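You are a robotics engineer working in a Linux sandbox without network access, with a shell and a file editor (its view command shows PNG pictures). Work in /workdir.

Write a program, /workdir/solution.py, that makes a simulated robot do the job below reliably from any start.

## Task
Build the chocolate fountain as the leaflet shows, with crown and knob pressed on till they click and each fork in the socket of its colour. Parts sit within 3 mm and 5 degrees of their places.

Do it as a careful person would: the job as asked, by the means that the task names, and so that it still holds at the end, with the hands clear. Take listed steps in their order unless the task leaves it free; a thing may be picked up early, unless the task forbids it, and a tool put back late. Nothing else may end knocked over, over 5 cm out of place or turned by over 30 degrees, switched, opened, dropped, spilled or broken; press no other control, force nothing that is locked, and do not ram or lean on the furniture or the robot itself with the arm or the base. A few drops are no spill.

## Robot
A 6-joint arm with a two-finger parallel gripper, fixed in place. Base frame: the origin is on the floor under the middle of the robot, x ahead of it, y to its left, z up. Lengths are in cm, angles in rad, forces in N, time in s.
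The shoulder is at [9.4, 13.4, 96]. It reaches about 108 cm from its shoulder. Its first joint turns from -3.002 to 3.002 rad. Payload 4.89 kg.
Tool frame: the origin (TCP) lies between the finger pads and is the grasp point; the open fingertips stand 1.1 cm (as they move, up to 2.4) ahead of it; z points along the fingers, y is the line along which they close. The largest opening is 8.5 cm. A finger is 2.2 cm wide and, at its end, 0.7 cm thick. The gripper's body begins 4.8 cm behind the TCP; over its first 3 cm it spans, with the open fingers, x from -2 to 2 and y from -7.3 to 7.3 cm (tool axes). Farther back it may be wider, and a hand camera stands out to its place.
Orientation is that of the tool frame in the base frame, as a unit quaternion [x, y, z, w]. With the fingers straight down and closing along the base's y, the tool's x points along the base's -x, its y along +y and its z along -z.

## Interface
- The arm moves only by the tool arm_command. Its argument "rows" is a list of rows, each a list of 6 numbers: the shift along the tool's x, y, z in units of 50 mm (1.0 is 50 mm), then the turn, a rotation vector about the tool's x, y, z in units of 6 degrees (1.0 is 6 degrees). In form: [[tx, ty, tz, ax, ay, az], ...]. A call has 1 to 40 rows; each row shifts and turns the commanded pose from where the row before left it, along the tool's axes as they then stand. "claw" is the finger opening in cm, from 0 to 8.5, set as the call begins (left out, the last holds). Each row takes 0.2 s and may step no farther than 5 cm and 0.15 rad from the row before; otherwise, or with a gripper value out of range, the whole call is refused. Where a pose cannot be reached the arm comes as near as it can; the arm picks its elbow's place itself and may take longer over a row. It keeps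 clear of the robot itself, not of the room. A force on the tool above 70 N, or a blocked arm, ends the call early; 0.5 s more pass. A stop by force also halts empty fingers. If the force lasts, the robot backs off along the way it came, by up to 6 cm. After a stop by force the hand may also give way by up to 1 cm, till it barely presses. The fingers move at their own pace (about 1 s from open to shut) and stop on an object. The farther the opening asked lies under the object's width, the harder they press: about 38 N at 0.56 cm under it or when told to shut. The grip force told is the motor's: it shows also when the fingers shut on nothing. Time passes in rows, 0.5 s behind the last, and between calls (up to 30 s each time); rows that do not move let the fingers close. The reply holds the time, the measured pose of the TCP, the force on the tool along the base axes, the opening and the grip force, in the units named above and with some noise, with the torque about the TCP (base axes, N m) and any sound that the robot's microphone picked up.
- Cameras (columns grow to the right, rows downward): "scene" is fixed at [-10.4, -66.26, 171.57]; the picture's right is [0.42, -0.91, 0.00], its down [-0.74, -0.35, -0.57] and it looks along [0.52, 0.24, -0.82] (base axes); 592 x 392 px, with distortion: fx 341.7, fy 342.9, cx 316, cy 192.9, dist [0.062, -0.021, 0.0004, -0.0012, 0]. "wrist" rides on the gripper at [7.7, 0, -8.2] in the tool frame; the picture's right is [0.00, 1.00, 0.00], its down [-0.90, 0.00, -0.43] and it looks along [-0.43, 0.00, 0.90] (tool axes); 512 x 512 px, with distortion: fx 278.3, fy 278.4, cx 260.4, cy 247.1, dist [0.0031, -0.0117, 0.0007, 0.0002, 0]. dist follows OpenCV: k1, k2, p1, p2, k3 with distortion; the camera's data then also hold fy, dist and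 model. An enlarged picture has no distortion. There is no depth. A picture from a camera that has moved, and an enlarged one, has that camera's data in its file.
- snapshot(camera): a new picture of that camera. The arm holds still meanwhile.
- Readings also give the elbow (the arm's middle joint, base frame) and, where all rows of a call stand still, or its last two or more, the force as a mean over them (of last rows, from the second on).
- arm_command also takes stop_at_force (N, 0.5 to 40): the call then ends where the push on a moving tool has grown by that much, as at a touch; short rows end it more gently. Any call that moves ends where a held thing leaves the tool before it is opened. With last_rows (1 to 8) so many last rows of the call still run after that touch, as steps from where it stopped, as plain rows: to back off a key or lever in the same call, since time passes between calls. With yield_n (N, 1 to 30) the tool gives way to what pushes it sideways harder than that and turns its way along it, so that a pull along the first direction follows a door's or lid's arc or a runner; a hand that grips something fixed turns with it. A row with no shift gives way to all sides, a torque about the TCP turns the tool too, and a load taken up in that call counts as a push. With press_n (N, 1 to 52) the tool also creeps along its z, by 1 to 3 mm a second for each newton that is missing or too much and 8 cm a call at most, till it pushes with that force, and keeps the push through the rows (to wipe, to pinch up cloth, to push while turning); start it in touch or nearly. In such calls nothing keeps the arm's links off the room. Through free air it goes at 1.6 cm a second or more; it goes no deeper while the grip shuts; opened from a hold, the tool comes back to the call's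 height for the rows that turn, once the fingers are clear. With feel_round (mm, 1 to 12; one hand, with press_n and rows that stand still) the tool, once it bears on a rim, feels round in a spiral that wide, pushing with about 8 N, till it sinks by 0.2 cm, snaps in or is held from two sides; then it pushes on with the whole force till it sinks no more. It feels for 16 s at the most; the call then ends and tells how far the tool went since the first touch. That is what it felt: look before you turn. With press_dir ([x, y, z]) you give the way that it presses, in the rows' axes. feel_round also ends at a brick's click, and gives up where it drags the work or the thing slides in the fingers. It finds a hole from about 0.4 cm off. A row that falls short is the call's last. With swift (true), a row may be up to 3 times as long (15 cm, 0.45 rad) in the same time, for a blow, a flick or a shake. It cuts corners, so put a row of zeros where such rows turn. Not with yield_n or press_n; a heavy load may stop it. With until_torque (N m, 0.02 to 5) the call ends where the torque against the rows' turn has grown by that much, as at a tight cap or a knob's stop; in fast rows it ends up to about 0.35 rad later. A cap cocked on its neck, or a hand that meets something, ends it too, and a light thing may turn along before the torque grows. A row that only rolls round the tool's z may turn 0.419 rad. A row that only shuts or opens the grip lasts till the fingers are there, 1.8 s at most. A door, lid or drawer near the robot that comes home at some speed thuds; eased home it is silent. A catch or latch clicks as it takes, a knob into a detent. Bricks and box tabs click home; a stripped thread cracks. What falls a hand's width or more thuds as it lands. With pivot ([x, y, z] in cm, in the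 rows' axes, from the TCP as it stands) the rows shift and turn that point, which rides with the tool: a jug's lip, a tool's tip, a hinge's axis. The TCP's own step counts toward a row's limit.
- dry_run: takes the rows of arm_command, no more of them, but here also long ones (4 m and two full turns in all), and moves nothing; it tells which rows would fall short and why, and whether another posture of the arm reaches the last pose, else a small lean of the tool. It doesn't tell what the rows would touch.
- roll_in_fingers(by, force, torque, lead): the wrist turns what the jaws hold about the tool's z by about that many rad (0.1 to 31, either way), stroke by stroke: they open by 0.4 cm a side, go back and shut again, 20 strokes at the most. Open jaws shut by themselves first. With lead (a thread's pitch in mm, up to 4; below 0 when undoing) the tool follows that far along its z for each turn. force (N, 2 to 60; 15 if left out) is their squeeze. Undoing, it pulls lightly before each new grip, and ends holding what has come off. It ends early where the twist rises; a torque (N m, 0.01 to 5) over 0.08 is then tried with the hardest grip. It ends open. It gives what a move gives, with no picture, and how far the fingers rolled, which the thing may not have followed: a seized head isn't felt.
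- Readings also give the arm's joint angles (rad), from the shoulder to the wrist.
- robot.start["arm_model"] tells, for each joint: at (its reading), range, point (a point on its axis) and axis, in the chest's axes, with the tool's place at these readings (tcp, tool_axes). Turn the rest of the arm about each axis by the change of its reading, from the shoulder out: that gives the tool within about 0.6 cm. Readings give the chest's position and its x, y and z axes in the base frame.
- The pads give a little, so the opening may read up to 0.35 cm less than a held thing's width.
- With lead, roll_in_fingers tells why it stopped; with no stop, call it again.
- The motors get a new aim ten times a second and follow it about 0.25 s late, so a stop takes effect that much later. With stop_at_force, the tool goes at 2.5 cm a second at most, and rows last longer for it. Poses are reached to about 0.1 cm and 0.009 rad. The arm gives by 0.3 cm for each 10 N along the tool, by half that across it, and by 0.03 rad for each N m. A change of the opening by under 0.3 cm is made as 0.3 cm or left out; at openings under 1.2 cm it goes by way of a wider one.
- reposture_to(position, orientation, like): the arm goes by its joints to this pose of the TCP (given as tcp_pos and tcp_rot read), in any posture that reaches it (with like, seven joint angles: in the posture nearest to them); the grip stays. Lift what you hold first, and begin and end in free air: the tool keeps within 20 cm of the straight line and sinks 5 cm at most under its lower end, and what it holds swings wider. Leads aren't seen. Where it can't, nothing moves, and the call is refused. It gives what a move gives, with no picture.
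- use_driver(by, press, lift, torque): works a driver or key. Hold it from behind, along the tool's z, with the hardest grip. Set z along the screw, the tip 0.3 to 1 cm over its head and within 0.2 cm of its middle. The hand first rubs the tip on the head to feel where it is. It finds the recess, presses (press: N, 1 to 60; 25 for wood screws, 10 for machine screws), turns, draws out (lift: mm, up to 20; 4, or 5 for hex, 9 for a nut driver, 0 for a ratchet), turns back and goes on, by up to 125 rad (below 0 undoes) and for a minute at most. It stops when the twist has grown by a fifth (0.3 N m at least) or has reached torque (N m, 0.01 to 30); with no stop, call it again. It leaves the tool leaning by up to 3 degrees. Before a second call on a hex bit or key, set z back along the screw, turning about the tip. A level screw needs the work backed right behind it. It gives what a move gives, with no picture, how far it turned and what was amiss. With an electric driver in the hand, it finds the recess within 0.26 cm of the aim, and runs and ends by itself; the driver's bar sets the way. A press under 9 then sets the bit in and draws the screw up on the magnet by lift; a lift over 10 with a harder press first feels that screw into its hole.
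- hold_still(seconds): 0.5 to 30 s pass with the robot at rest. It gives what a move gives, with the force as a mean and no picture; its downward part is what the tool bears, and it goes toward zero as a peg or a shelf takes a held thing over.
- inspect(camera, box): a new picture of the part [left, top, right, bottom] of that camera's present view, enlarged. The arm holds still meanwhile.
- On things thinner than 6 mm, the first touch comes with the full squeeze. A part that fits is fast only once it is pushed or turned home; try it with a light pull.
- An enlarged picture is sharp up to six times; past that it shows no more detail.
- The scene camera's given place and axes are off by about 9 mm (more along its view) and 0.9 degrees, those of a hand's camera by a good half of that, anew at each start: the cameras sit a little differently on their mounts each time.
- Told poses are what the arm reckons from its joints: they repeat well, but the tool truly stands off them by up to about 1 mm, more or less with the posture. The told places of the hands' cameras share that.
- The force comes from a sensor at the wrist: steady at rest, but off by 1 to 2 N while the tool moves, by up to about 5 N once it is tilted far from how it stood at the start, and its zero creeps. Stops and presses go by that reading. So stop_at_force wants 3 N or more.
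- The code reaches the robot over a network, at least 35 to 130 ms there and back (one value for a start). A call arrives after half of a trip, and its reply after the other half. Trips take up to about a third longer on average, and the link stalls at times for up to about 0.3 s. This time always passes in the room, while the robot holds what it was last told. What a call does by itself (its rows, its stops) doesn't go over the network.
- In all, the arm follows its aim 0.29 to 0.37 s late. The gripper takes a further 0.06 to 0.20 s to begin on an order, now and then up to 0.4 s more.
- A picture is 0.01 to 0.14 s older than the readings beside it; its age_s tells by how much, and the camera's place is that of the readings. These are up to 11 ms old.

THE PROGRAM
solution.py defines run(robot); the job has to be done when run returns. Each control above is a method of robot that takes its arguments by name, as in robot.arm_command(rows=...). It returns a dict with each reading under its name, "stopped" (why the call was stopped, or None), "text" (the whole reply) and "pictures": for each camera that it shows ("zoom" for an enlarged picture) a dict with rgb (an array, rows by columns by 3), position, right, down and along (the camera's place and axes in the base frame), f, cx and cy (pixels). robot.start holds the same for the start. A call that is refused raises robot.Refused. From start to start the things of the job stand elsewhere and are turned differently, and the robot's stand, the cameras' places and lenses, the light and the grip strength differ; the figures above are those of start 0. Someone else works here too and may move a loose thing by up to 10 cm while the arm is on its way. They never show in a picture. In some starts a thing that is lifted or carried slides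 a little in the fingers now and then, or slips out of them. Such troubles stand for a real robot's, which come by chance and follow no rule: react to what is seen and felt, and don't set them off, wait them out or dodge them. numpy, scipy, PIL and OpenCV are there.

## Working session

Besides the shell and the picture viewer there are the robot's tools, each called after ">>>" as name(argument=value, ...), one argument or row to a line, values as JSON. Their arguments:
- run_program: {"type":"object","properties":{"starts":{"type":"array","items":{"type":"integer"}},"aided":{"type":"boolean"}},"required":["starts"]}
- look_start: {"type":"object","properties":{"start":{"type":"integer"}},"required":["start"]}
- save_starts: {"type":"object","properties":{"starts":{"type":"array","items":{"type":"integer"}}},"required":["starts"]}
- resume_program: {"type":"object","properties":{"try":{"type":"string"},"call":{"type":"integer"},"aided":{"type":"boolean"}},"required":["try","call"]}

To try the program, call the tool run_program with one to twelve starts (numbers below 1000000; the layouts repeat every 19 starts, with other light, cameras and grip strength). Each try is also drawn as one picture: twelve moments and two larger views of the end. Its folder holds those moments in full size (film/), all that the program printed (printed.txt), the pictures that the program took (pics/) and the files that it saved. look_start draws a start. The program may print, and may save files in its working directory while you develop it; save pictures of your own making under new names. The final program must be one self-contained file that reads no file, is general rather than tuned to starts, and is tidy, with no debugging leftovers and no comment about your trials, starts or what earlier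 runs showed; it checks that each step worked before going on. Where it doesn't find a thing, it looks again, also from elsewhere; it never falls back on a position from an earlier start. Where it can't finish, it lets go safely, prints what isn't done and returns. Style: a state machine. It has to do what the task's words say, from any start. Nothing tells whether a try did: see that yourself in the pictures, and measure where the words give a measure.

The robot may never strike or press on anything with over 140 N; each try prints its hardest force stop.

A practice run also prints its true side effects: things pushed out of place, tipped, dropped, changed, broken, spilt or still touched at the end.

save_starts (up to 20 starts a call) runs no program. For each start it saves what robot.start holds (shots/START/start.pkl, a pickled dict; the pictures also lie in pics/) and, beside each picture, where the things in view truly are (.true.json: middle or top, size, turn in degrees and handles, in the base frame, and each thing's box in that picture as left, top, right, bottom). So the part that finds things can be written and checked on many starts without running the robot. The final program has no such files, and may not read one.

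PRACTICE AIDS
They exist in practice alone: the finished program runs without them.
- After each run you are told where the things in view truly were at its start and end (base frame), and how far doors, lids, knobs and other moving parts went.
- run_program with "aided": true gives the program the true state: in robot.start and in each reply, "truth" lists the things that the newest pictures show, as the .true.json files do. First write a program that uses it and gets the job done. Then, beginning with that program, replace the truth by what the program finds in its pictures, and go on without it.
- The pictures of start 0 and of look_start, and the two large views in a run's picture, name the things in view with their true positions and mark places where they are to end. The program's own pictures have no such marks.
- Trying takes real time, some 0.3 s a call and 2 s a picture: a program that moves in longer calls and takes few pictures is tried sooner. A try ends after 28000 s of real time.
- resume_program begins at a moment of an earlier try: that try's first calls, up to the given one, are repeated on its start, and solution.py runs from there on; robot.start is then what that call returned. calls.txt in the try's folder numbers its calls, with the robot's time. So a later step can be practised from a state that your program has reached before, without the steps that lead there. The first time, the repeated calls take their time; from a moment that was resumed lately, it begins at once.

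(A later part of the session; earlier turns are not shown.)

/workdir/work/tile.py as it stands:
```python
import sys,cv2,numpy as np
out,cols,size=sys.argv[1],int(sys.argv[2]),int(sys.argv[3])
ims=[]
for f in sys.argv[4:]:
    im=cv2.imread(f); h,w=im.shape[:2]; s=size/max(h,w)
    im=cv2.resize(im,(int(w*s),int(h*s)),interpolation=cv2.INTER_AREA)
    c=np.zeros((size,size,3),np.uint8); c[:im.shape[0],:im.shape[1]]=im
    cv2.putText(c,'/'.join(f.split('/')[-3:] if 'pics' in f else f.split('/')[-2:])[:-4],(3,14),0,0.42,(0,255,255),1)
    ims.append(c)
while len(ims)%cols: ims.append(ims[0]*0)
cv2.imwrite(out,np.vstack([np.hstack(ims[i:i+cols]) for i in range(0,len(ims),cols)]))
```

```bash
cd /workdir; cut -c1-130 runs/007_start7/printed.txt | head -34 | sed 's/  */ /g'; python3 work/tile.py work/t1.png 2 512 runs/007_start7/hand{0,1}.png; python3 -c "
import pickle
print(pickle.load(open('runs/007_start7/hand0.pkl','rb'))['pictures']['zoom']['f'])"
```

```text
move [ 70. -12. 90.] -> [ 69.97 -12.09 90.04] rot err 0.0044 None [-0.8, 0.3, 0.2] [-0.394, 0.482, 0.0, 1.609, 2.089, 1.569, 0.4
x [0.025 0. 0. ] [-0.045 0. 0.01 ] [-0.001 0.003 -0.003] [-0.394, 0.482, 0.0, 1.609, 2.089, 1.569, 0.403]
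x [0.05 0. 0. ] [-0.07 0. 0.02] [-0.001 0.003 -0.003] [-0.394, 0.482, 0.0, 1.609, 2.089, 1.569, 0.403]
x [0.075 0. 0. ] [-0.005 0. 0.02 ] [-0.001 0.003 -0.003] [-0.393, 0.483, 0.0, 1.606, 2.089, 1.569, 0.403]
x [0.1 0. 0. ] [-0.03 0. 0.02] [-0.001 0.003 -0.003] [-0.393, 0.483, 0.0, 1.606, 2.089, 1.569, 0.403]
x [0.125 0. 0. ] [-0.055 0. 0.02 ] [-0.001 0.003 -0.003] [-0.393, 0.483, 0.0, 1.606, 2.089, 1.569, 0.403]
x [0.15 0. 0. ] [0.02 0. 0.03] [-0.001 0.003 -0.003] [-0.393, 0.485, 0.0, 1.602, 2.087, 1.569, 0.405]
x [0.175 0. 0. ] [-0.005 -0.01 0.03 ] [-0.001 0.003 -0.003] [-0.393, 0.485, 0.0, 1.602, 2.087, 1.569, 0.405]
x [0.2 0. 0. ] [-0.03 0. 0.03] [-0.001 0.003 -0.003] [-0.393, 0.485, 0.0, 1.602, 2.087, 1.569, 0.405]
x [0.225 0. 0. ] [-0.055 0. 0.03 ] [-0.001 0.003 -0.003] [-0.393, 0.485, 0.0, 1.602, 2.087, 1.569, 0.405]
x [0.25 0. 0. ] [0.03 0.01 0. ] [-0.001 0.003 -0.003] [-0.393, 0.487, 0.0, 1.599, 2.086, 1.569, 0.405]
x [0.275 0. 0. ] [0.005 0. 0. ] [-0.001 0.003 -0.003] [-0.393, 0.487, 0.0, 1.599, 2.086, 1.569, 0.405]
x [0.3 0. 0. ] [-0.02 0. 0. ] [-0.001 0.003 -0.003] [-0.393, 0.487, 0.0, 1.599, 2.086, 1.569, 0.405]
y [0.3 0.025 0. ] [-0.02 -0.025 0. ] [-0.001 0.003 -0.003] [-0.393, 0.487, 0.0, 1.599, 2.086, 1.569, 0.405]
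y [0.3 0.05 0. ] [-0.02 -0.05 0. ] [-0.001 0.003 -0.003] [-0.393, 0.487, 0.0, 1.599, 2.086, 1.569, 0.405]
y [0.3 0.075 0. ] [-0.02 0.025 0.03 ] [-0.001 0.003 -0.003] [-0.391, 0.487, 0.0, 1.6, 2.086, 1.569, 0.407]
y [0.3 0.1 0. ] [-0.02 -0. 0.03] [-0.001 0.003 -0.003] [-0.391, 0.487, 0.0, 1.6, 2.086, 1.569, 0.407]
y [0.3 0.125 0. ] [-0.02 -0.025 0.02 ] [-0.001 0.003 -0.003] [-0.391, 0.487, 0.0, 1.6, 2.086, 1.569, 0.407]
y [0.3 0.15 0. ] [-0.02 0.05 0.03] [-0.001 0.003 -0.003] [-0.389, 0.487, 0.0, 1.6, 2.086, 1.569, 0.408]
y [0.3 0.175 0. ] [-0.02 0.015 0.03 ] [-0.001 0.003 -0.003] [-0.389, 0.487, 0.0, 1.6, 2.086, 1.569, 0.408]
y [0.3 0.2 0. ] [-0.03 -0.01 0.03] [-0.001 0.003 -0.003] [-0.389, 0.487, 0.0, 1.6, 2.086, 1.569, 0.408]
y [0.3 0.225 0. ] [-0.03 -0.035 0.03 ] [-0.001 0.003 -0.003] [-0.389, 0.487, 0.0, 1.6, 2.086, 1.569, 0.408]
y [0.3 0.25 0. ] [-0.01 0.04 0.04] [-0.001 0.003 -0.003] [-0.387, 0.487, 0.0, 1.6, 2.086, 1.569, 0.41]
y [0.3 0.275 0. ] [-0.01 0.015 0.04 ] [-0.001 0.003 -0.003] [-0.387, 0.487, 0.0, 1.6, 2.086, 1.569, 0.41]
y [0.3 0.3 0. ] [-0.01 -0.01 0.04] [-0.001 0.003 -0.003] [-0.387, 0.487, 0.0, 1.6, 2.086, 1.569, 0.41]
z [0.3 0.3 0.025] [-0.01 -0.01 0.015] [-0.001 0.003 -0.003] [-0.387, 0.487, 0.0, 1.6, 2.086, 1.569, 0.41]
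z [0.3 0.3 0.05] [-0.01 -0.01 -0.01] [-0.001 0.003 -0.003] [-0.387, 0.487, 0.0, 1.6, 2.086, 1.569, 0.41]
z [0.3 0.3 0.075] [-0.01 -0.01 -0.035] [-0.001 0.003 -0.003] [-0.387, 0.487, 0.0, 1.6, 2.086, 1.569, 0.41]
z [0.3 0.3 0.1] [-0.03 -0.03 0.04] [-0.001 0.003 -0.003] [-0.387, 0.485, 0.0, 1.599, 2.084, 1.569, 0.41]
z [0.3 0.3 0.125] [-0.02 -0.03 0.015] [-0.001 0.003 -0.003] [-0.387, 0.485, 0.0, 1.599, 2.084, 1.569, 0.41]
z [0.3 0.3 0.15] [-0.02 -0.03 -0.01] [-0.001 0.003 -0.003] [-0.387, 0.485, 0.0, 1.599, 2.084, 1.569, 0.41]
z [0.3 0.3 0.175] [-0.02 -0.03 -0.035] [-0.001 0.003 -0.003] [-0.387, 0.485, 0.0, 1.599, 2.084, 1.569, 0.41]
z [0.3 0.3 0.2] [-0.02 -0.03 -0.06] [-0.001 0.003 -0.003] [-0.387, 0.485, 0.0, 1.599, 2.084, 1.569, 0.41]
z [0.3 0.3 0.225] [-0.02 -0.03 -0.085] [-0.001 0.003 -0.003] [-0.387, 0.485, 0.0, 1.599, 2.084, 1.569, 0.41]
1202.0
```

View /workdir/work/t1.png

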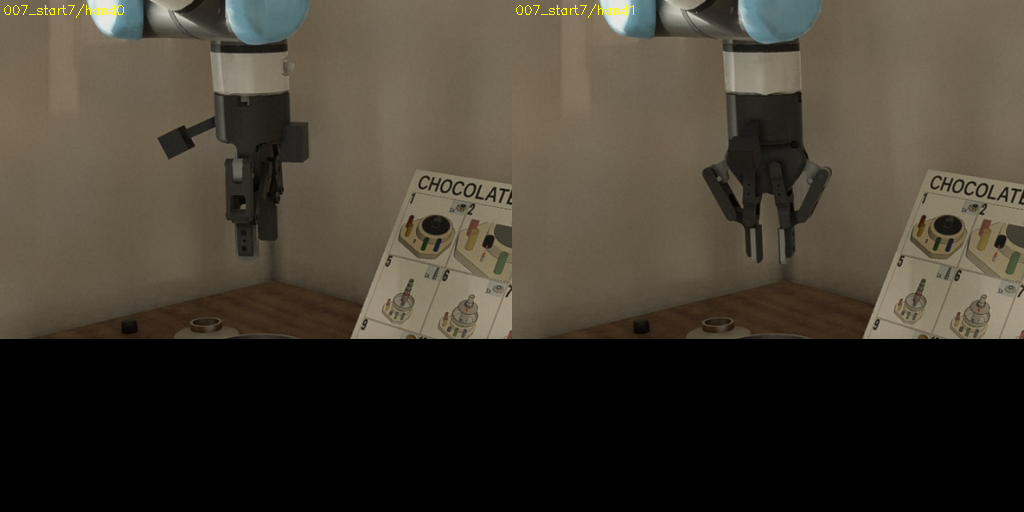

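```bash
cd /workdir
cat > work/aid1.py <<'E'
import numpy as np, cv2, math
from scipy.spatial.transform import Rotation as Rot
def wrap(a): return (a+math.pi)%(2*math.pi)-math.pi
def ori(h,t=0,r=0): return (Rot.from_euler('ZYX',[h,-t,r])*Rot.from_quat([0,1,0,0])).as_matrix()
def angles(R):
    h,t,r=Rot.from_matrix(R@np.diag([-1,1,-1.])).as_euler('ZYX'); return h,-t,r
def ext(w): return 2.47-5.7+math.sqrt(5.7**2-(w/2-.6)**2)
def az(p): return math.atan2(p[1],p[0]-6)
UP=np.array([0,0,1.])
class Arm:
    def __init__(s,robot):
        s.r=robot; s.take(robot.start); s.cp,s.cR=s.p,s.R
    def take(s,rep):
        s.last=rep; s.p=np.array(rep['tcp_pos']); s.R=Rot.from_quat(rep['tcp_rot']).as_matrix(); return rep
    def go(s,p,R=None,step=4.,still=0,tag='',**k):
        R=s.cR if R is None else R; p=np.array(p,float)
        a0=np.array(angles(s.cR)); a1=np.array(angles(R))
        a0[0]=az(s.cp)+wrap(a0[0]-az(s.cp)); a1[0]=az(p)+wrap(a1[0]-az(p))
        n=max(1,math.ceil(max(np.linalg.norm(p-s.cp)/step,np.linalg.norm(a1-a0)/0.14)))
        rows=[];pp,RR=s.cp,s.cR
        for i in range(1,n+1):
            q=s.cp+(p-s.cp)*i/n; Q=ori(*(a0+(a1-a0)*i/n))
            rows.append([float(v) for v in np.r_[RR.T@(q-pp)/5,Rot.from_matrix(RR.T@Q).as_rotvec()/math.radians(6)]]); pp,RR=q,Q
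        rows+=[[0.]*6]*still
        rep=s.take(s.r.arm_command(rows=rows,**k))
        if rep['stopped'] or 'press_n' in k: s.cp,s.cR=s.p,(R if 'press_n' in k or 'stop_at_force' in k else s.R)
        else: s.cp,s.cR=p,R
        known=('t:','tcp_','wrist_force','moment','width','finger_force','joint','elbow','chest')
        extra=[l for l in rep['text'].split('\n') if not l.startswith(known)]
        if tag or extra or np.linalg.norm(s.p-p)>0.3: print(f"{rep['t']} {tag} err",np.round(s.p-p,2),'F',rep['wrist_force'],'w',rep['width'],rep['finger_force'],extra)
        return rep
    def truth(s,name):
        for cam in ('scene','wrist'):
            T={t['name']:t for t in s.r.snapshot(camera=cam)['truth']}
            if name in T: return T[name]
def run(robot):
    A=Arm(robot)
    T={t['name']:t for t in robot.start['truth']}
    b=T['fountain base']; fa=math.radians(b['yaw']-90); f=np.array([math.cos(fa),math.sin(fa),0]); l=np.cross(UP,f)
    hub=np.array([*b['centre'][:2],74])-2.65*f
    def at(n): return np.array([*T[n]['centre'][:2],74.])
    def show(n):
        t=A.truth(n); print('   ',n,t and (np.round([(np.array(t['centre'])-hub)@v for v in (f,l,UP)],2),t['tilt'],t['foot_top_z']))
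    def job(n,src,dst,gz,w,h0,h1,high,rise,press=0,lowest=None,opn=1.6):
        print('==',n)
        g=src+UP*(gz+ext(w))
        A.go([*A.cp[:2],high]); A.go([*g[:2],max(high,g[2]+4)],ori(h0),claw=w+opn); A.go(g+UP*3); A.go(g,step=1)
        A.go(g,claw=0,still=2,tag='grip')
        e=dst+UP*(gz+ext(w)); top=max(high,e[2]+rise+1)
        A.go(g+UP*2.5,step=1,tag='lift'); A.go([*g[:2],top]); A.go([*e[:2],top],ori(h1),tag='carried'); A.go(e+UP*rise)
        robot.snapshot(camera='wrist')
        A.go(e+UP*(-0.4 if lowest is None else lowest),step=0.5,stop_at_force=6,tag='down')
        show(n)
        if press:
            r=A.go(A.cp,still=10,press_n=press,tag='press'); print(A.p-e,{k:v for k,v in r.items() if k not in('text','truth','pictures')})
            A.go(A.cp+UP*0.3,tag='ease')
        A.go(A.cp,claw=w+opn,still=2,tag='open'); A.go(A.cp+UP*4,step=2,tag='up'); show(n)
    k=at('speed knob'); pin=hub+10.6*f+2*UP
    job('speed knob',k,pin,0.45,2.4,az(k),az(pin)+wrap(2*(fa-az(pin)))/2,95,3,press=30)
    k=at('fountain basin'); h=az(k); d=np.array([math.cos(h+1.57),math.sin(h+1.57),0]); h1=az(hub); d1=np.array([math.cos(h1+1.57),math.sin(h1+1.57),0])
    job('fountain basin',k+7.82*d,hub+7.82*d1+4.4*UP,2.0,0.3,h,h1,95,4,opn=1.8)
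    k=at('auger'); job('auger',k,hub+4.6*UP,10.0,2.2,az(k),h1,104,3)
    k=at('fountain column'); job('fountain column',k,hub+4.7*UP,11.4,3.2,az(k),h1,104,14.5)
    k=at('large tier'); job('large tier',k,hub+(4.7+4.6-1.25)*UP,1.6,5.2,az(k),h1,98,12)
    k=at('medium tier'); job('medium tier',k,hub+(4.7+7.8-1.25)*UP,1.6,4.7,az(k),h1,98,9)
    k=at('small tier'); job('small tier',k,hub+(4.7+10.9-1.25)*UP,1.6,4.2,az(k),h1,98,6)
    k=at('fountain crown'); job('fountain crown',k,hub+(4.7+14.2-0.9)*UP,1.1,5.2,az(k),h1,98,2,press=30)
    for col,(sf,sl) in dict(blue=(6.4,8.8),green=(10,5.2),yellow=(10,-5.2),red=(6.4,-8.8)).items():
        n=col+' dipping fork'; print('==',n); t=T[n]; hd=math.radians(t['yaw']+90); u=np.array([math.cos(hd),math.sin(hd),0])
        g=np.array(t['centre'])-u*(5.3-3.55); tl=-math.radians(45)
        hh=hd+math.pi
        if abs(wrap(hh-az(g)))>3.0: print('roll limit',wrap(hh-az(g)))
        R=ori(hh,tl); p=g-R[:,2]*1.0
        A.go([*A.cp[:2],104]); A.go([*p[:2],104],R,claw=2.8); A.go(p+UP*3); robot.snapshot(camera='wrist'); A.go(p,step=1,tag='at'); A.go(p,claw=0,still=2,tag='grip')
        A.go(p+UP*3,step=1,tag='lift'); A.go([*p[:2],104]); robot.snapshot(camera='wrist')
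        s=hub+sf*f+sl*l+6*UP; o=s-hub; h=math.atan2(-o[1],-o[0])
        rel=wrap(h-az(s)); h=az(s)+np.clip(rel,-1.6,1.6)
        R=ori(h,math.radians(45)); e=s+UP*3.55-R[:,2]*1.0
        A.go([*e[:2],104],R,tag='carried'); A.go(e+UP*4.5); robot.snapshot(camera='wrist'); show(n)
        A.go(e-UP*0.5,step=0.5,stop_at_force=5,tag='down'); A.go(A.cp,claw=2.8,still=2,tag='open'); A.go(A.cp-R[:,2]*5,step=2,tag='back'); show(n)
    A.go([*A.cp[:2],104])
E
cp work/aid1.py solution.py
```

```text
(no output)
```

>>> run_program(
  starts=[1],
  aided=true,
)

```text
start 1: the program ran to its end; ended at 321 s after 193 calls; force stops 0; side effects: none; picture: runs/008_start1/film.png
truly, at the start (base frame, cm): fountain base middle [50.0, -42.8, 77.5], turned 135.0 degrees; fountain basin middle [70.3, -30.1, 75.7], turned -146.0 degrees; auger middle [35.4, -52.6, 81.0], turned -118.0 degrees; fountain column middle [33.3, -37.4, 81.1], turned 40.0 degrees; large tier middle [40.9, -71.8, 75.2], turned 33.0 degrees; medium tier middle [89.8, -26.2, 75.2], turned 46.0 degrees; small tier middle [62.9, -7.7, 75.2], turned -120.0 degrees; green dipping fork middle [50.5, -14.7, 76.0], turned -136.0 degrees; red dipping fork middle [47.6, -17.5, 76.0], turned -136.0 degrees; blue dipping fork middle [44.7, -20.3, 76.0], turned -136.0 degrees; yellow dipping fork middle [41.8, -23.2, 76.0], turned -136.0 degrees; fountain crown middle [78.7, 0.3, 75.1], turned -165.0 degrees; speed knob middle [69.3, 3.3, 74.9], turned -68.0 degrees; fork rest middle [46.3, -19.1, 74.9], turned -136.0 degrees
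truly, at the end (base frame, cm): fountain base middle [50.0, -42.8, 77.5], turned 135.0 degrees; fountain basin middle [48.1, -44.8, 80.2], turned -169.0 degrees; fountain column middle [48.2, -44.7, 85.9], turned 47.0 degrees; large tier middle [48.2, -44.8, 83.8], turned 48.0 degrees; medium tier middle [48.1, -44.8, 87.0], turned 15.0 degrees; small tier middle [48.1, -44.8, 90.0], turned -160.0 degrees; green dipping fork middle [62.8, -21.2, 74.7], turned -157.0 degrees; red dipping fork middle [48.6, -17.9, 76.0], turned -139.0 degrees; blue dipping fork middle [34.5, -27.6, 74.7], turned -167.0 degrees; yellow dipping fork middle [51.0, -65.0, 74.7], turned -25.0 degrees; fountain crown middle [48.2, -44.7, 93.3], turned 148.0 degrees; speed knob middle [55.6, -37.4, 76.9], turned -27.0 degrees; leaflet middle [74.3, -56.1, 87.3], turned -136.0 degrees; auger stand middle [35.4, -52.6, 75.2], turned -118.0 degrees; fork rest middle [47.3, -19.4, 74.9], turned -139.0 degrees
)
== yellow dipping fork
254.3  err [ 0.35 -0.32  0.03] F [-0.5, -1.4, -0.7] w 2.75 0.1 []
261.6  err [1.24 0.35 0.17] F [0.7, -2.2, -1.9] w 2.75 0.1 ['out of reach, approached as far as the arm can: row 33 (row 33: joint 6 at its end (1 is at the shoulder); short by 0.3 cm and 0.07 rad)']
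263.7  err [0.69 1.17 0.23] F [0.6, -1.7, -1.8] w 2.75 0.0 []
265.0 at err [0.65 1.19 2.02] F [0.4, -1.8, -1.6] w 2.75 0.0 ["out of reach, approached as far as the arm can: row 2 (row 2: the arm would meet the robot's body; short by 0.8 cm and 0.0 rad)"]
267.0 grip err [0.65 1.19 2.02] F [0.2, -1.9, -1.5] w 1.2 28.9 ['mean force: [0.16, -1.94, -1.35]']
268.3 lift err [0.72 1.16 2.04] F [0.6, -1.2, -1.9] w 1.2 28.8 []
270.6  err [1.27 0.31 1.95] F [0.8, -1.8, -2.1] w 1.15 28.6 []
278.5 carried err [-1.47 -2.03  0.98] F [-1.0, -0.6, -0.3] w 1.15 28.2 []
280.0  err [-1.72 -1.5   0.96] F [-0.6, -0.5, -0.2] w 1.15 28.9 []
    yellow dipping fork (array([ 5.83, -4.6 , 12.1 ]), 7, [80.8, 91.5])
281.6 down err [-1.84 -1.5   4.23] F [-0.3, -0.6, 0.0] w 0.0 23.0 ['heard: thud, thud', 'stopped in row 4: the held thing left the tool; the commanded pose is now the measured one']
283.5 open err [0.   0.   0.01] F [-0.5, -0.5, 0.0] w 2.79 0.0 ['mean force: [-0.45, -0.52, 0.06]']
284.9 back err [ 0.46 -0.42  0.02] F [-0.5, -1.0, -0.3] w 2.79 0.1 []
    yellow dipping fork (array([-12.34, -16.4 ,   0.7 ]), 90, [73.8, 75.6])
== red dipping fork
286.6  err [ 0.68 -0.77  0.03] F [-0.6, -0.4, -0.7] w 2.79 0.0 []
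294.3  err [3.84 0.8  1.03] F [0.0, -1.7, -1.7] w 2.79 0.1 []
296.4  err [3.33 1.57 0.96] F [1.1, -1.6, -1.2] w 2.79 0.1 []
297.9 at err [3.34 1.64 1.62] F [2.6, 0.3, 15.0] w 2.79 0.0 []
299.8 grip err [3.25 1.61 1.01] F [0.6, -1.9, -1.7] w 0.0 23.2 ['mean force: [1.28, -1.5, 2.16]']
301.2 lift err [3.35 1.54 0.98] F [1.2, -1.6, -2.3] w 0.0 23.3 []
303.3  err [3.84 0.82 1.01] F [0.8, -1.4, -1.9] w 0.0 23.2 []
311.4 carried err [-0.13 -0.68 -0.11] F [-0.3, -1.0, 0.2] w 0.0 23.5 []
312.9  err [-0.44 -0.27 -0.12] F [-0.5, -0.8, 0.2] w 0.0 22.8 []
    red dipping fork (array([19.27, 18.6 ,  2.  ]), 90, [75.1, 77.0])
316.0 down err [-0.55 -0.09 -0.07] F [-0.8, -0.4, 0.1] w 0.0 22.9 []
317.7 open err [-0.55 -0.09 -0.07] F [-0.7, -0.5, 0.3] w 2.79 0.2 ['mean force: [-0.69, -0.56, 0.21]']
319.1 back err [-0.17 -0.57 -0.02] F [-0.4, -0.6, -0.1] w 2.79 0.0 []
    red dipping fork (array([19.27, 18.6 ,  2.  ]), 90, [75.1, 77.0])
320.9  err [ 0.16 -0.99 -0.07] F [-0.8, -0.6, -0.2] w 2.79 0.0 []
```

```bash
cd /workdir; head -c 11000 runs/008_start1/printed.txt | sed 's/the commanded pose now lies on the row.s line, as far along as the tool got//; s/the force on the tool changed by as much as was asked;/FORCE/; s/  */ /g; s/\[.mean force[^]]*\].\]//'
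```

```text
== speed knob
7.2 grip err [ 0.05 -0.05 0.02] F [0.8, 0.0, 0.1] w 2.39 29.2 
8.6 lift err [ 0.02 -0.03 -0.01] F [0.7, 0.1, -0.9] w 2.39 29.3 []
13.0 carried err [-0. -0.01 -0.04] F [0.7, 0.3, -0.2] w 2.39 28.8 []
16.9 down err [ 0.04 -0.06 0.6 ] F [0.0, 0.1, -0.2] w 2.39 29.0 ["stopped in row 7: FORCE "]
 speed knob (array([10.5 , -0.07, 3.1 ]), 1, [76.2, 78.0])
20.0 press err [ 0.01 0.01 -0.65] F [-4.2, 3.1, 30.1] w 2.39 28.7 ['mean force: [-3.31, 2.08, 24.02]', 'heard: snap']
[ 0.04850109 -0.05149891 -0.44833309] {'stopped': None, 't': 20.0, 'tcp_pos': [55.67, -37.23, 78.44], 'tcp_rot': [-0.382, 0.924, 0.0, 0.001], 'wrist_force': [-4.2, 3.1, 30.1], 'mean force': [-3.31, 2.08, 24.02], 'moment': [0.15, 0.22, 0.03], 'width': 2.39, 'finger_force': 28.7, 'joint angles': [-0.86, 0.595, 0.0, 1.792, 2.389, 1.569, -1.646], 'elbow': [22.09, -17.6, 131.21], "joints allow a turn about the tool's z of": [4.712, -1.396], 'chest position': [-0.07, 0.02, 95.98], 'chest axes': [[1.0, 0.0, 0.0007], [0.0, 1.0, -0.0004], [-0.0007, 0.0004, 1.0]], 'heard': 'snap'}
20.9 ease err [ 0. 0. -0.3] F [-2.8, 1.4, 21.2] w 2.39 28.9 []
23.5 open err [ 0. 0.01 -0.3 ] F [0.2, -0.1, -0.1] w 3.99 0.2 
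24.6 up err [-0.04 0.12 -1.28] F [0.3, 0.1, -0.2] w 3.99 0.1 []
 speed knob (array([10.43, -0.14, 2.9 ]), 0, [76.0, 77.8])
== fountain basin
26.3 err [-0.07 0.09 -1.19] F [0.2, -0.1, -0.2] w 3.99 0.1 []
28.9 err [-0.07 0.11 -1.24] F [0.4, 0.1, -0.2] w 2.08 0.0 []
30.5 err [-0.05 0.04 -1.26] F [0.3, 0.2, -0.3] w 2.08 0.0 []
31.8 err [-0.01 0.04 -1.2 ] F [0.2, -1.7, 2.4] w 2.12 0.0 []
33.6 grip err [-0.02 -0.01 -1.11] F [0.1, -1.6, 3.8] w 1.15 28.8 
35.0 lift err [-0.02 0.03 -1.2 ] F [-0.2, -0.4, 0.4] w 0.88 29.0 []
36.5 err [-0.06 0.05 -1.35] F [0.1, -0.1, -2.6] w 0.76 28.1 []
38.8 carried err [-0.04 0.1 -1.33] F [0.9, 0.5, -2.3] w 0.76 29.0 []
40.2 err [ 0.01 0.05 -1.15] F [1.0, 0.0, 2.5] w 0.84 28.1 []
41.9 down err [-0.07 -0.1 2.41] F [-3.7, -3.2, 0.5] w 0.8 28.5 ["stopped in row 4: FORCE "]
 fountain basin (array([ 0.1, -0. , 8.6]), 3, [80.4, 84.8])
44.2 open err [0.01 0.02 0.04] F [0.4, 0.1, -0.4] w 2.12 0.0 
45.4 up err [-0.02 0.15 -0.08] F [0.5, 0.0, -0.1] w 2.12 0.0 []
 fountain basin (array([-0.11, -0.07, 6.2 ]), 0, [78.5, 81.9])
== auger
53.6 grip err [ 0.04 0.19 -0.13] F [0.6, 0.1, -0.2] w 2.25 28.9 
54.9 lift err [ 0. 0.23 -0.13] F [0.4, -0.3, -0.4] w 2.25 28.8 []
58.9 carried err [-0.05 0.07 -0.13] F [0.3, -0.2, -0.3] w 2.25 28.8 []
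62.6 down err [-0.08 0.13 0.27] F [0.7, -0.1, 0.1] w 2.25 28.9 ["stopped in row 7: FORCE "]
 auger (array([-0.11, -0.07, 11.6 ]), 0, [79.2, 92.0])
65.4 open err [0.09 0.01 0.01] F [0.4, -0.5, 0.1] w 3.8 0.0 
66.5 up err [ 0.12 0.03 -0.03] F [0.7, 0.1, -0.2] w 3.8 0.1 []
 auger (array([-0.11, -0.07, 11.6 ]), 0, [79.2, 92.0])
== fountain column
74.6 grip err [0.08 0.04 0.02] F [0.2, -0.5, 0.5] w 3.23 28.6 
75.9 lift err [ 0.06 0. -0.02] F [0.6, -0.1, -2.4] w 3.23 28.3 []
79.4 carried err [ 0.17 0.08 -0. ] F [0.4, 0.2, -2.1] w 3.23 28.9 []
87.3 down err [0.09 0.01 0.55] F [0.0, -0.6, 0.5] w 3.23 28.3 ["stopped in row 30: FORCE "]
 fountain column (array([ 0.03, -0.07, 11.9 ]), 0, [78.8, 93.0])
89.2 open err [ 0. 0.01 -0.01] F [0.6, -0.4, -0.1] w 4.81 0.1 
90.3 up err [-0.02 0. -0.01] F [0.4, -0.5, -0.1] w 4.81 0.1 []
 fountain column (array([ 0.03, -0.07, 11.9 ]), 0, [78.8, 93.0])
== large tier
98.7 grip err [-0.02 0.09 -0.04] F [0.0, -0.1, -0.5] w 5.12 28.2 
100.1 lift err [-0.01 0.08 -0.05] F [0.6, 0.1, -1.2] w 5.12 28.9 []
104.2 carried err [-0.04 0.08 -0.05] F [-0.1, 0.1, -0.8] w 5.12 28.4 []
110.1 down err [0.02 0. 2.89] F [0.6, 0.0, 0.2] w 5.12 28.6 ["stopped in row 21: FORCE "]
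 large tier (array([-0.04, -0.14, 11.8 ]), 1, [84.5, 87.1])
112.0 open err [0. 0.01 0. ] F [0.5, 0.0, 0.1] w 6.85 0.0 
113.2 up err [-0.01 0.04 -0.01] F [0.5, -0.2, 0.0] w 6.85 0.1 []
 large tier (array([-0.04, -0.14, 9.8 ]), 2, [82.4, 85.3])
== medium tier
122.5 grip err [-0.05 0.01 0.02] F [0.4, 0.2, -0.1] w 4.6 28.7 
123.8 lift err [-0.03 0.02 0.06] F [0.4, -0.1, -1.1] w 4.6 28.2 []
128.7 carried err [-0.09 0.03 -0.05] F [0.5, 0.1, -0.8] w 4.56 27.9 []
134.3 down err [-0.02 0. 0.93] F [0.2, -0.5, -0.1] w 4.56 27.3 ["stopped in row 19: FORCE "]
 medium tier (array([-0.11, -0.07, 13. ]), 0, [85.8, 88.3])
136.2 open err [0. 0. 0.] F [0.5, -0.5, -0.5] w 6.36 0.0 
137.3 up err [-0.05 0.03 0.07] F [0.2, 0.1, -0.1] w 6.36 0.0 []
 medium tier (array([-0.11, -0.07, 13. ]), 1, [85.7, 88.4])
== small tier
147.9 grip err [0.01 0. 0.11] F [0.2, 0.0, -0.4] w 4.12 28.4 
149.3 lift err [-0.03 0. 0.11] F [0.3, 0.2, -0.6] w 4.12 28.6 []
153.9 carried err [-0.05 -0.02 0.01] F [-0.2, -0.3, -0.3] w 4.12 28.9 []
158.3 down err [ 0.01 -0.03 0.93] F [-0.2, -0.1, 0.0] w 4.12 28.4 ["stopped in row 13: FORCE "]
 small tier (array([-0.11, -0.07, 16. ]), 0, [88.8, 91.3])
160.2 open err [0. 0. 0.] F [-0.3, -0.4, -0.2] w 5.84 0.0 
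161.3 up err [ 0.04 -0.02 0.05] F [-0.1, 0.1, -0.2] w 5.84 0.0 []
 small tier (array([-0.11, -0.07, 16. ]), 0, [88.8, 91.3])
== fountain crown
172.4 grip err [0. 0.04 0.09] F [0.5, -0.2, -0.3] w 5.21 28.5 
173.8 lift err [-0.01 0.04 0.07] F [0.2, -0.3, -0.9] w 5.21 29.0 []
179.0 carried err [-0.1 0. -0.04] F [0.4, -0.1, -0.7] w 5.21 28.6 []
181.9 down err [-0.02 -0.02 0.69] F [1.1, -0.1, -1.6] w 5.21 27.9 ['heard: snap', "stopped in row 5: FORCE "]
 fountain crown (array([-0.11, -0.07, 19.3 ]), 0, [92.2, 94.4])
184.9 press err [ 0.07 0.01 -3.28] F [2.0, 0.5, 9.9] w 5.35 25.0 
[ 0.05383297 -0.00616703 -2.98760246] {'stopped': None, 't': 184.9, 'tcp_pos': [48.18, -44.68, 92.22], 'tcp_rot': [0.397, 0.918, -0.001, 0.002], 'wrist_force': [2.0, 0.5, 9.9], 'mean force': [1.79, 1.07, 11.84], 'moment': [-0.01, 0.1, 0.01], 'width': 5.35, 'finger_force': 25.0, 'joint angles': [-1.035, 0.377, 0.0, 1.705, 2.087, 1.569, -0.216], 'elbow': [14.6, -13.11, 135.5], "joints allow a turn about the tool's z of": [3.142, -2.793], 'chest position': [-0.02, 0.02, 95.99], 'chest axes': [[1.0, 0.0, 0.0001], [0.0, 1.0, -0.0002], [-0.0001, 0.0002, 1.0]]}
185.9 ease err [-0.05 0.03 -0.29] F [1.5, -1.3, 3.9] w 5.31 26.2 []
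188.0 open err [-0.03 0.03 -0.26] F [0.5, -0.6, 0.1] w 6.85 0.0 
189.2 up err [-0.16 0.07 -0.54] F [0.3, -0.4, -0.5] w 6.85 0.1 []
 fountain crown (array([ 0.03, -0.07, 19.3 ]), 0, [92.2, 94.4])
== blue dipping fork
190.4 err [-0.13 0.06 -0.6 ] F [0.0, -0.1, -0.8] w 6.85 0.1 []
196.0 err [ 0.02 -0.42 -0.51] F [0.6, -1.5, -1.3] w 2.83 0.1 ['out of reach, approached as far as the arm can: row 24 (row 24: joint 6 at its end (1 is at the shoulder); short by 0.4 cm and 0.07 rad)']
198.1 err [-0.16 -0.01 -0.51] F [1.3, -1.7, -1.7] w 2.83 0.1 []
199.6 at err [-0.17 -0.02 0.29] F [0.7, -1.2, 3.9] w 2.83 0.2 ["out of reach, approached as far as the arm can: row 3 (row 3: the arm would meet the robot's body; short by 0.6 cm and 0.0 rad)"]
201.8 grip err [-0.1 0.02 0.32] F [0.1, -0.4, 4.6] w 1.28 29.0 
203.2 lift err [-0.14 -0.02 0.13] F [1.2, -1.3, -2.0] w 1.28 28.6 []
205.5 err [ 0.04 -0.33 0.13] F [0.6, -1.3, -2.0] w 1.28 29.2 []
212.3 carried err [-0.82 -0.55 -0.06] F [0.1, -1.3, -1.7] w 1.28 29.0 []
213.9 err [-1.01 -0.35 -0.14] F [0.2, -1.4, -1.7] w 1.28 28.3 []
 blue dipping fork (array([ 5.2 , 9.05, 11.8 ]), 2, [80.5, 91.1])
216.5 down err [-1.07 -0.29 1.78] F [-0.9, -2.3, -1.9] w 1.28 28.5 ["stopped in row 8: FORCE "]
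218.3 open err [ 0.08 -0.02 0.02] F [0.2, -1.2, -1.3] w 2.75 0.1 ['mean force: [-0.14, -1.41, -1.28]', 'heard: thud']
219.7 back err [0.32 0.02 0.05] F [-0.1, -1.2, -1.7] w 2.75 0.0 []
 blue dipping fork (array([ 2.44, 21.71, 0.7 ]), 90, [73.7, 75.6])
== green dipping fork
221.3 err [ 0.4 -0.18 0.12] F [0.2, -1.0, -1.3] w 2.75 0.0 []
228.1 err [ 1.5 -0.48 0.29] F [1.3, -1.6, -2.3] w 2.75 0.0 []
230.2 err [ 1.31 -0.14 0.33] F [0.8, -1.9, -1.6] w 2.75 0.0 []
231.8 at err [ 1.17 -0.05 0.53] F [-1.1, 0.4, 5.6] w 2.79 0.7 []
233.5 grip err [ 1.27 -0.19 0.34] F [1.4, -2.8, 2.6] w 1.28 29.3 
234.9 lift err [ 1.26 -0.16 0.29] F [0.9, -1.3, -1.8] w 1.28 28.8 []
237.0 err [ 1.47 -0.48 0.28] F [0.9, -1.7, -2.2] w 1.28 28.9 []
244.6 carried err [ 0.27 -0.7 0.05] F [-0.7, -1.7, -1.4] w 1.28 29.0 []
246.1 err [ 0.14 -0.52 0.01] F [0.0, -0.9, -0.6] w 1.28 28.5 []
 green dipping fork (array([ 9.01, 4.53, 12.1 ]), 23, [80.9, 91.2])
249.3 down err [ 0.05 -0.41 1.03] F [-0.4, -1.1, -1.0] w 1.28 29.1 ["stopped in row 10: FORCE "]
251.2 open err [0.01 0. 0. ] F [-0.1, -1.1, -1.3] w 2.75 0.0 
252.6 back err [ 0.24 -0.09 0.06] F [-0.5, -1.5, -0.9] w 2.75 0.0 []
 green dipping fork (array([26.97, 6.22, 0.7 ]), 90, [73.7, 75.6])
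== yellow dipping fork
254.3 err [ 0.35 -0.32 0.03] F [-0.5, -1.4, -0.7] w 2.75 0.1 []
261.6 err [1.24 0.35 0.17] F [0.7, -2.2, -1.9] w 2.75 0.1 ['out of reach, approached as far as the arm can: row 33 (row 33: joint 6 at its end (1 is at the shoulder); short by 0.3 cm and 0.07 rad)']
263.7 err [0.69 1.17 0.
```

View /workdir/runs/008_start1/film.png

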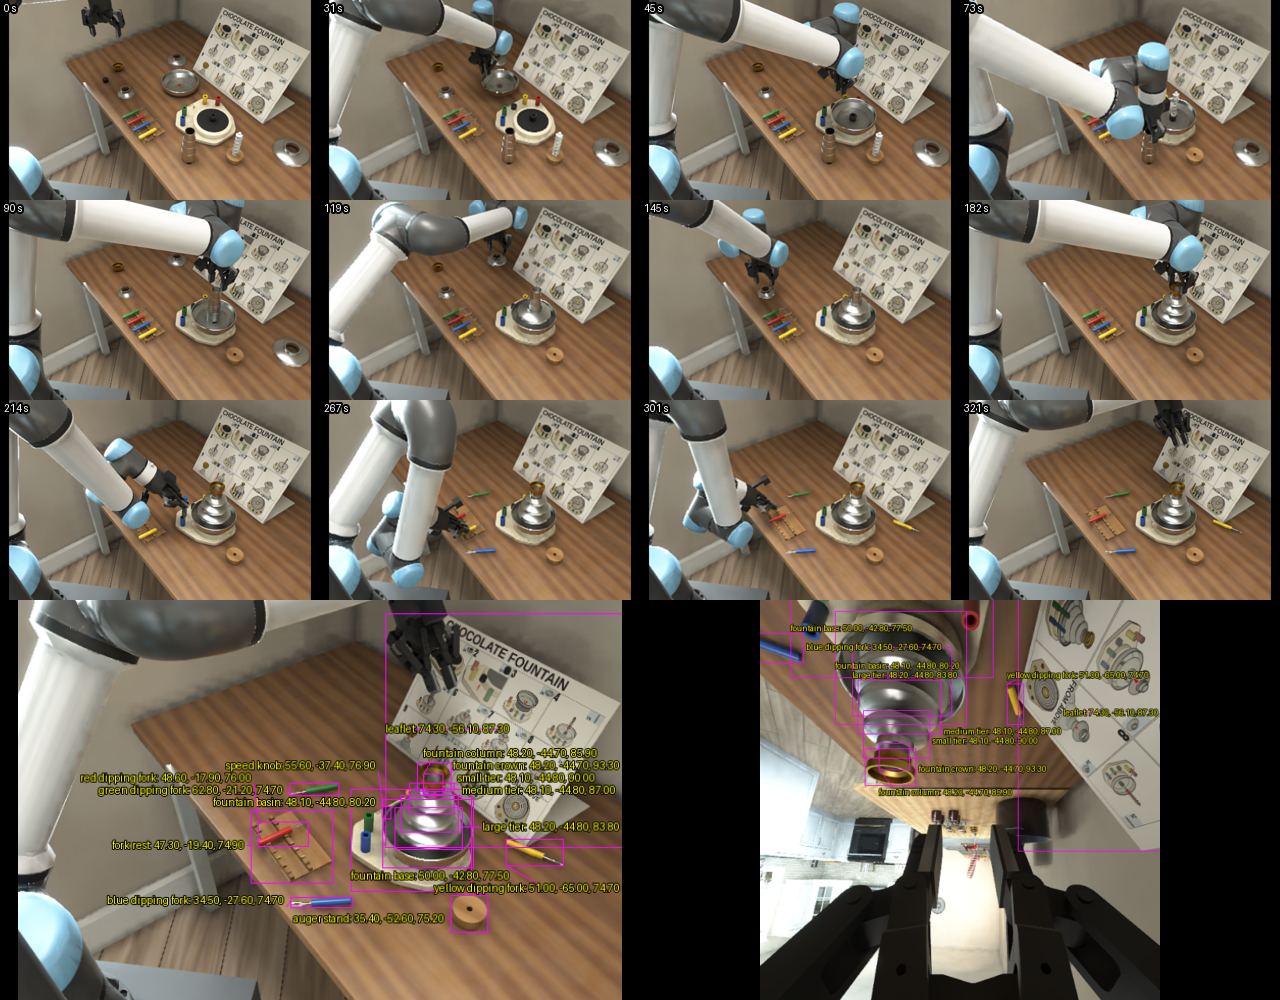

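```bash
cd /workdir
cat > work/map.py <<'E'
import pickle, numpy as np, cv2, json
ims=[]
for s in range(19):
    d=pickle.load(open(f'shots/{s}/start.pkl','rb')); p=d['pictures']['scene']
    C=p['position']+p['along']*(74-p['position'][2])/p['along'][2]
    T=json.load(open(f'shots/{s}/pics/000_scene.true.json'))['things']
    print(s,np.round(C[:2]),round(np.degrees(np.arctan2(C[1],C[0]-6))),d['joint angles'][5],'az range',np.round(np.percentile([np.degrees(np.arctan2(t['centre'][1],t['centre'][0]-6)) for t in T],[0,100])),'r',np.round(np.percentile([np.hypot(t['centre'][1],t['centre'][0]-6) for t in T],[0,100])))
    k=2.5; a=np.radians(-45); e1=np.array([np.cos(a),np.sin(a),0]); e2=np.array([-np.sin(a),np.cos(a),0])
    U,Vv=np.meshgrid(np.arange(95,-85,-1/k),np.arange(120,0,-1/k))
    P=U[...,None]*e2+Vv[...,None]*e1+[0,0,74]
    R=np.array([p['right'],p['down'],p['along']]); c=(P-p['position'])@R.T
    n=c[...,:2]/c[...,2:]; r2=(n**2).sum(-1,keepdims=True); n=n*(1+p['dist'][0]*r2+p['dist'][1]*r2**2)
    im=cv2.remap(p['rgb'][:,:,::-1].copy(),(n[...,0]*p['f']+p['cx']).astype('f4'),(n[...,1]*p['fy']+p['cy']).astype('f4'),1)
    for v in range(0,120,20):
        for u in range(-80,95,20): cv2.circle(im,(int((95-u)*k),int((120-v)*k)),1,(0,255,255),-1)
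    cv2.circle(im,(int((95-4.2)*k),int((120-4.2)*k)),int(92*k),(0,0,255),1)
    cv2.putText(im,str(s),(5,25),0,0.8,(0,0,255),2); ims.append(im)
ims.append(ims[0]*0)
cv2.imwrite('work/t1.png',np.vstack([np.hstack(ims[i:i+4]) for i in range(0,20,4)]))
E
python3 work/map.py
```

```text
0 [ 51. -37.] -39 1.571 az range [-76. -11.] r [43. 86.]
1 [ 62. -28.] -26 1.573 az range [-64.   3.] r [43. 88.]
2 [ 56. -29.] -30 1.571 az range [-72.   5.] r [45. 91.]
3 [ 74. -43.] -32 1.571 az range [-77.  -6.] r [52. 95.]
4 [ 48. -51.] -51 1.571 az range [-85. -12.] r [58. 91.]
5 [ 56. -25.] -27 1.571 az range [-74.  -0.] r [47. 97.]
6 [ 60. -34.] -33 1.569 az range [-84.  -5.] r [49. 88.]
7 [ 80. -43.] -30 1.571 az range [-86.   4.] r [51. 88.]
8 [ 55. -35.] -35 1.571 az range [-75.   0.] r [40. 81.]
9 [ 57. -47.] -43 1.571 az range [-81.  -3.] r [55. 91.]
10 [ 72. -24.] -20 1.571 az range [-63.  -9.] r [ 49. 103.]
11 [ 55. -40.] -40 1.569 az range [-75. -14.] r [53. 97.]
12 [ 64. -41.] -35 1.571 az range [-71.  -5.] r [61. 95.]
13 [ 57. -41.] -38 1.571 az range [-80.  -9.] r [50. 88.]
14 [ 46. -35.] -42 1.571 az range [-82.  -6.] r [46. 88.]
15 [ 63. -30.] -28 1.571 az range [-78.  -8.] r [58. 98.]
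16 [ 56. -41.] -39 1.571 az range [-78. -10.] r [ 50. 103.]
17 [ 56. -42.] -40 1.571 az range [-75.  -1.] r [ 57. 103.]
18 [ 55. -38.] -38 1.569 az range [-86.  -4.] r [47. 88.]
```

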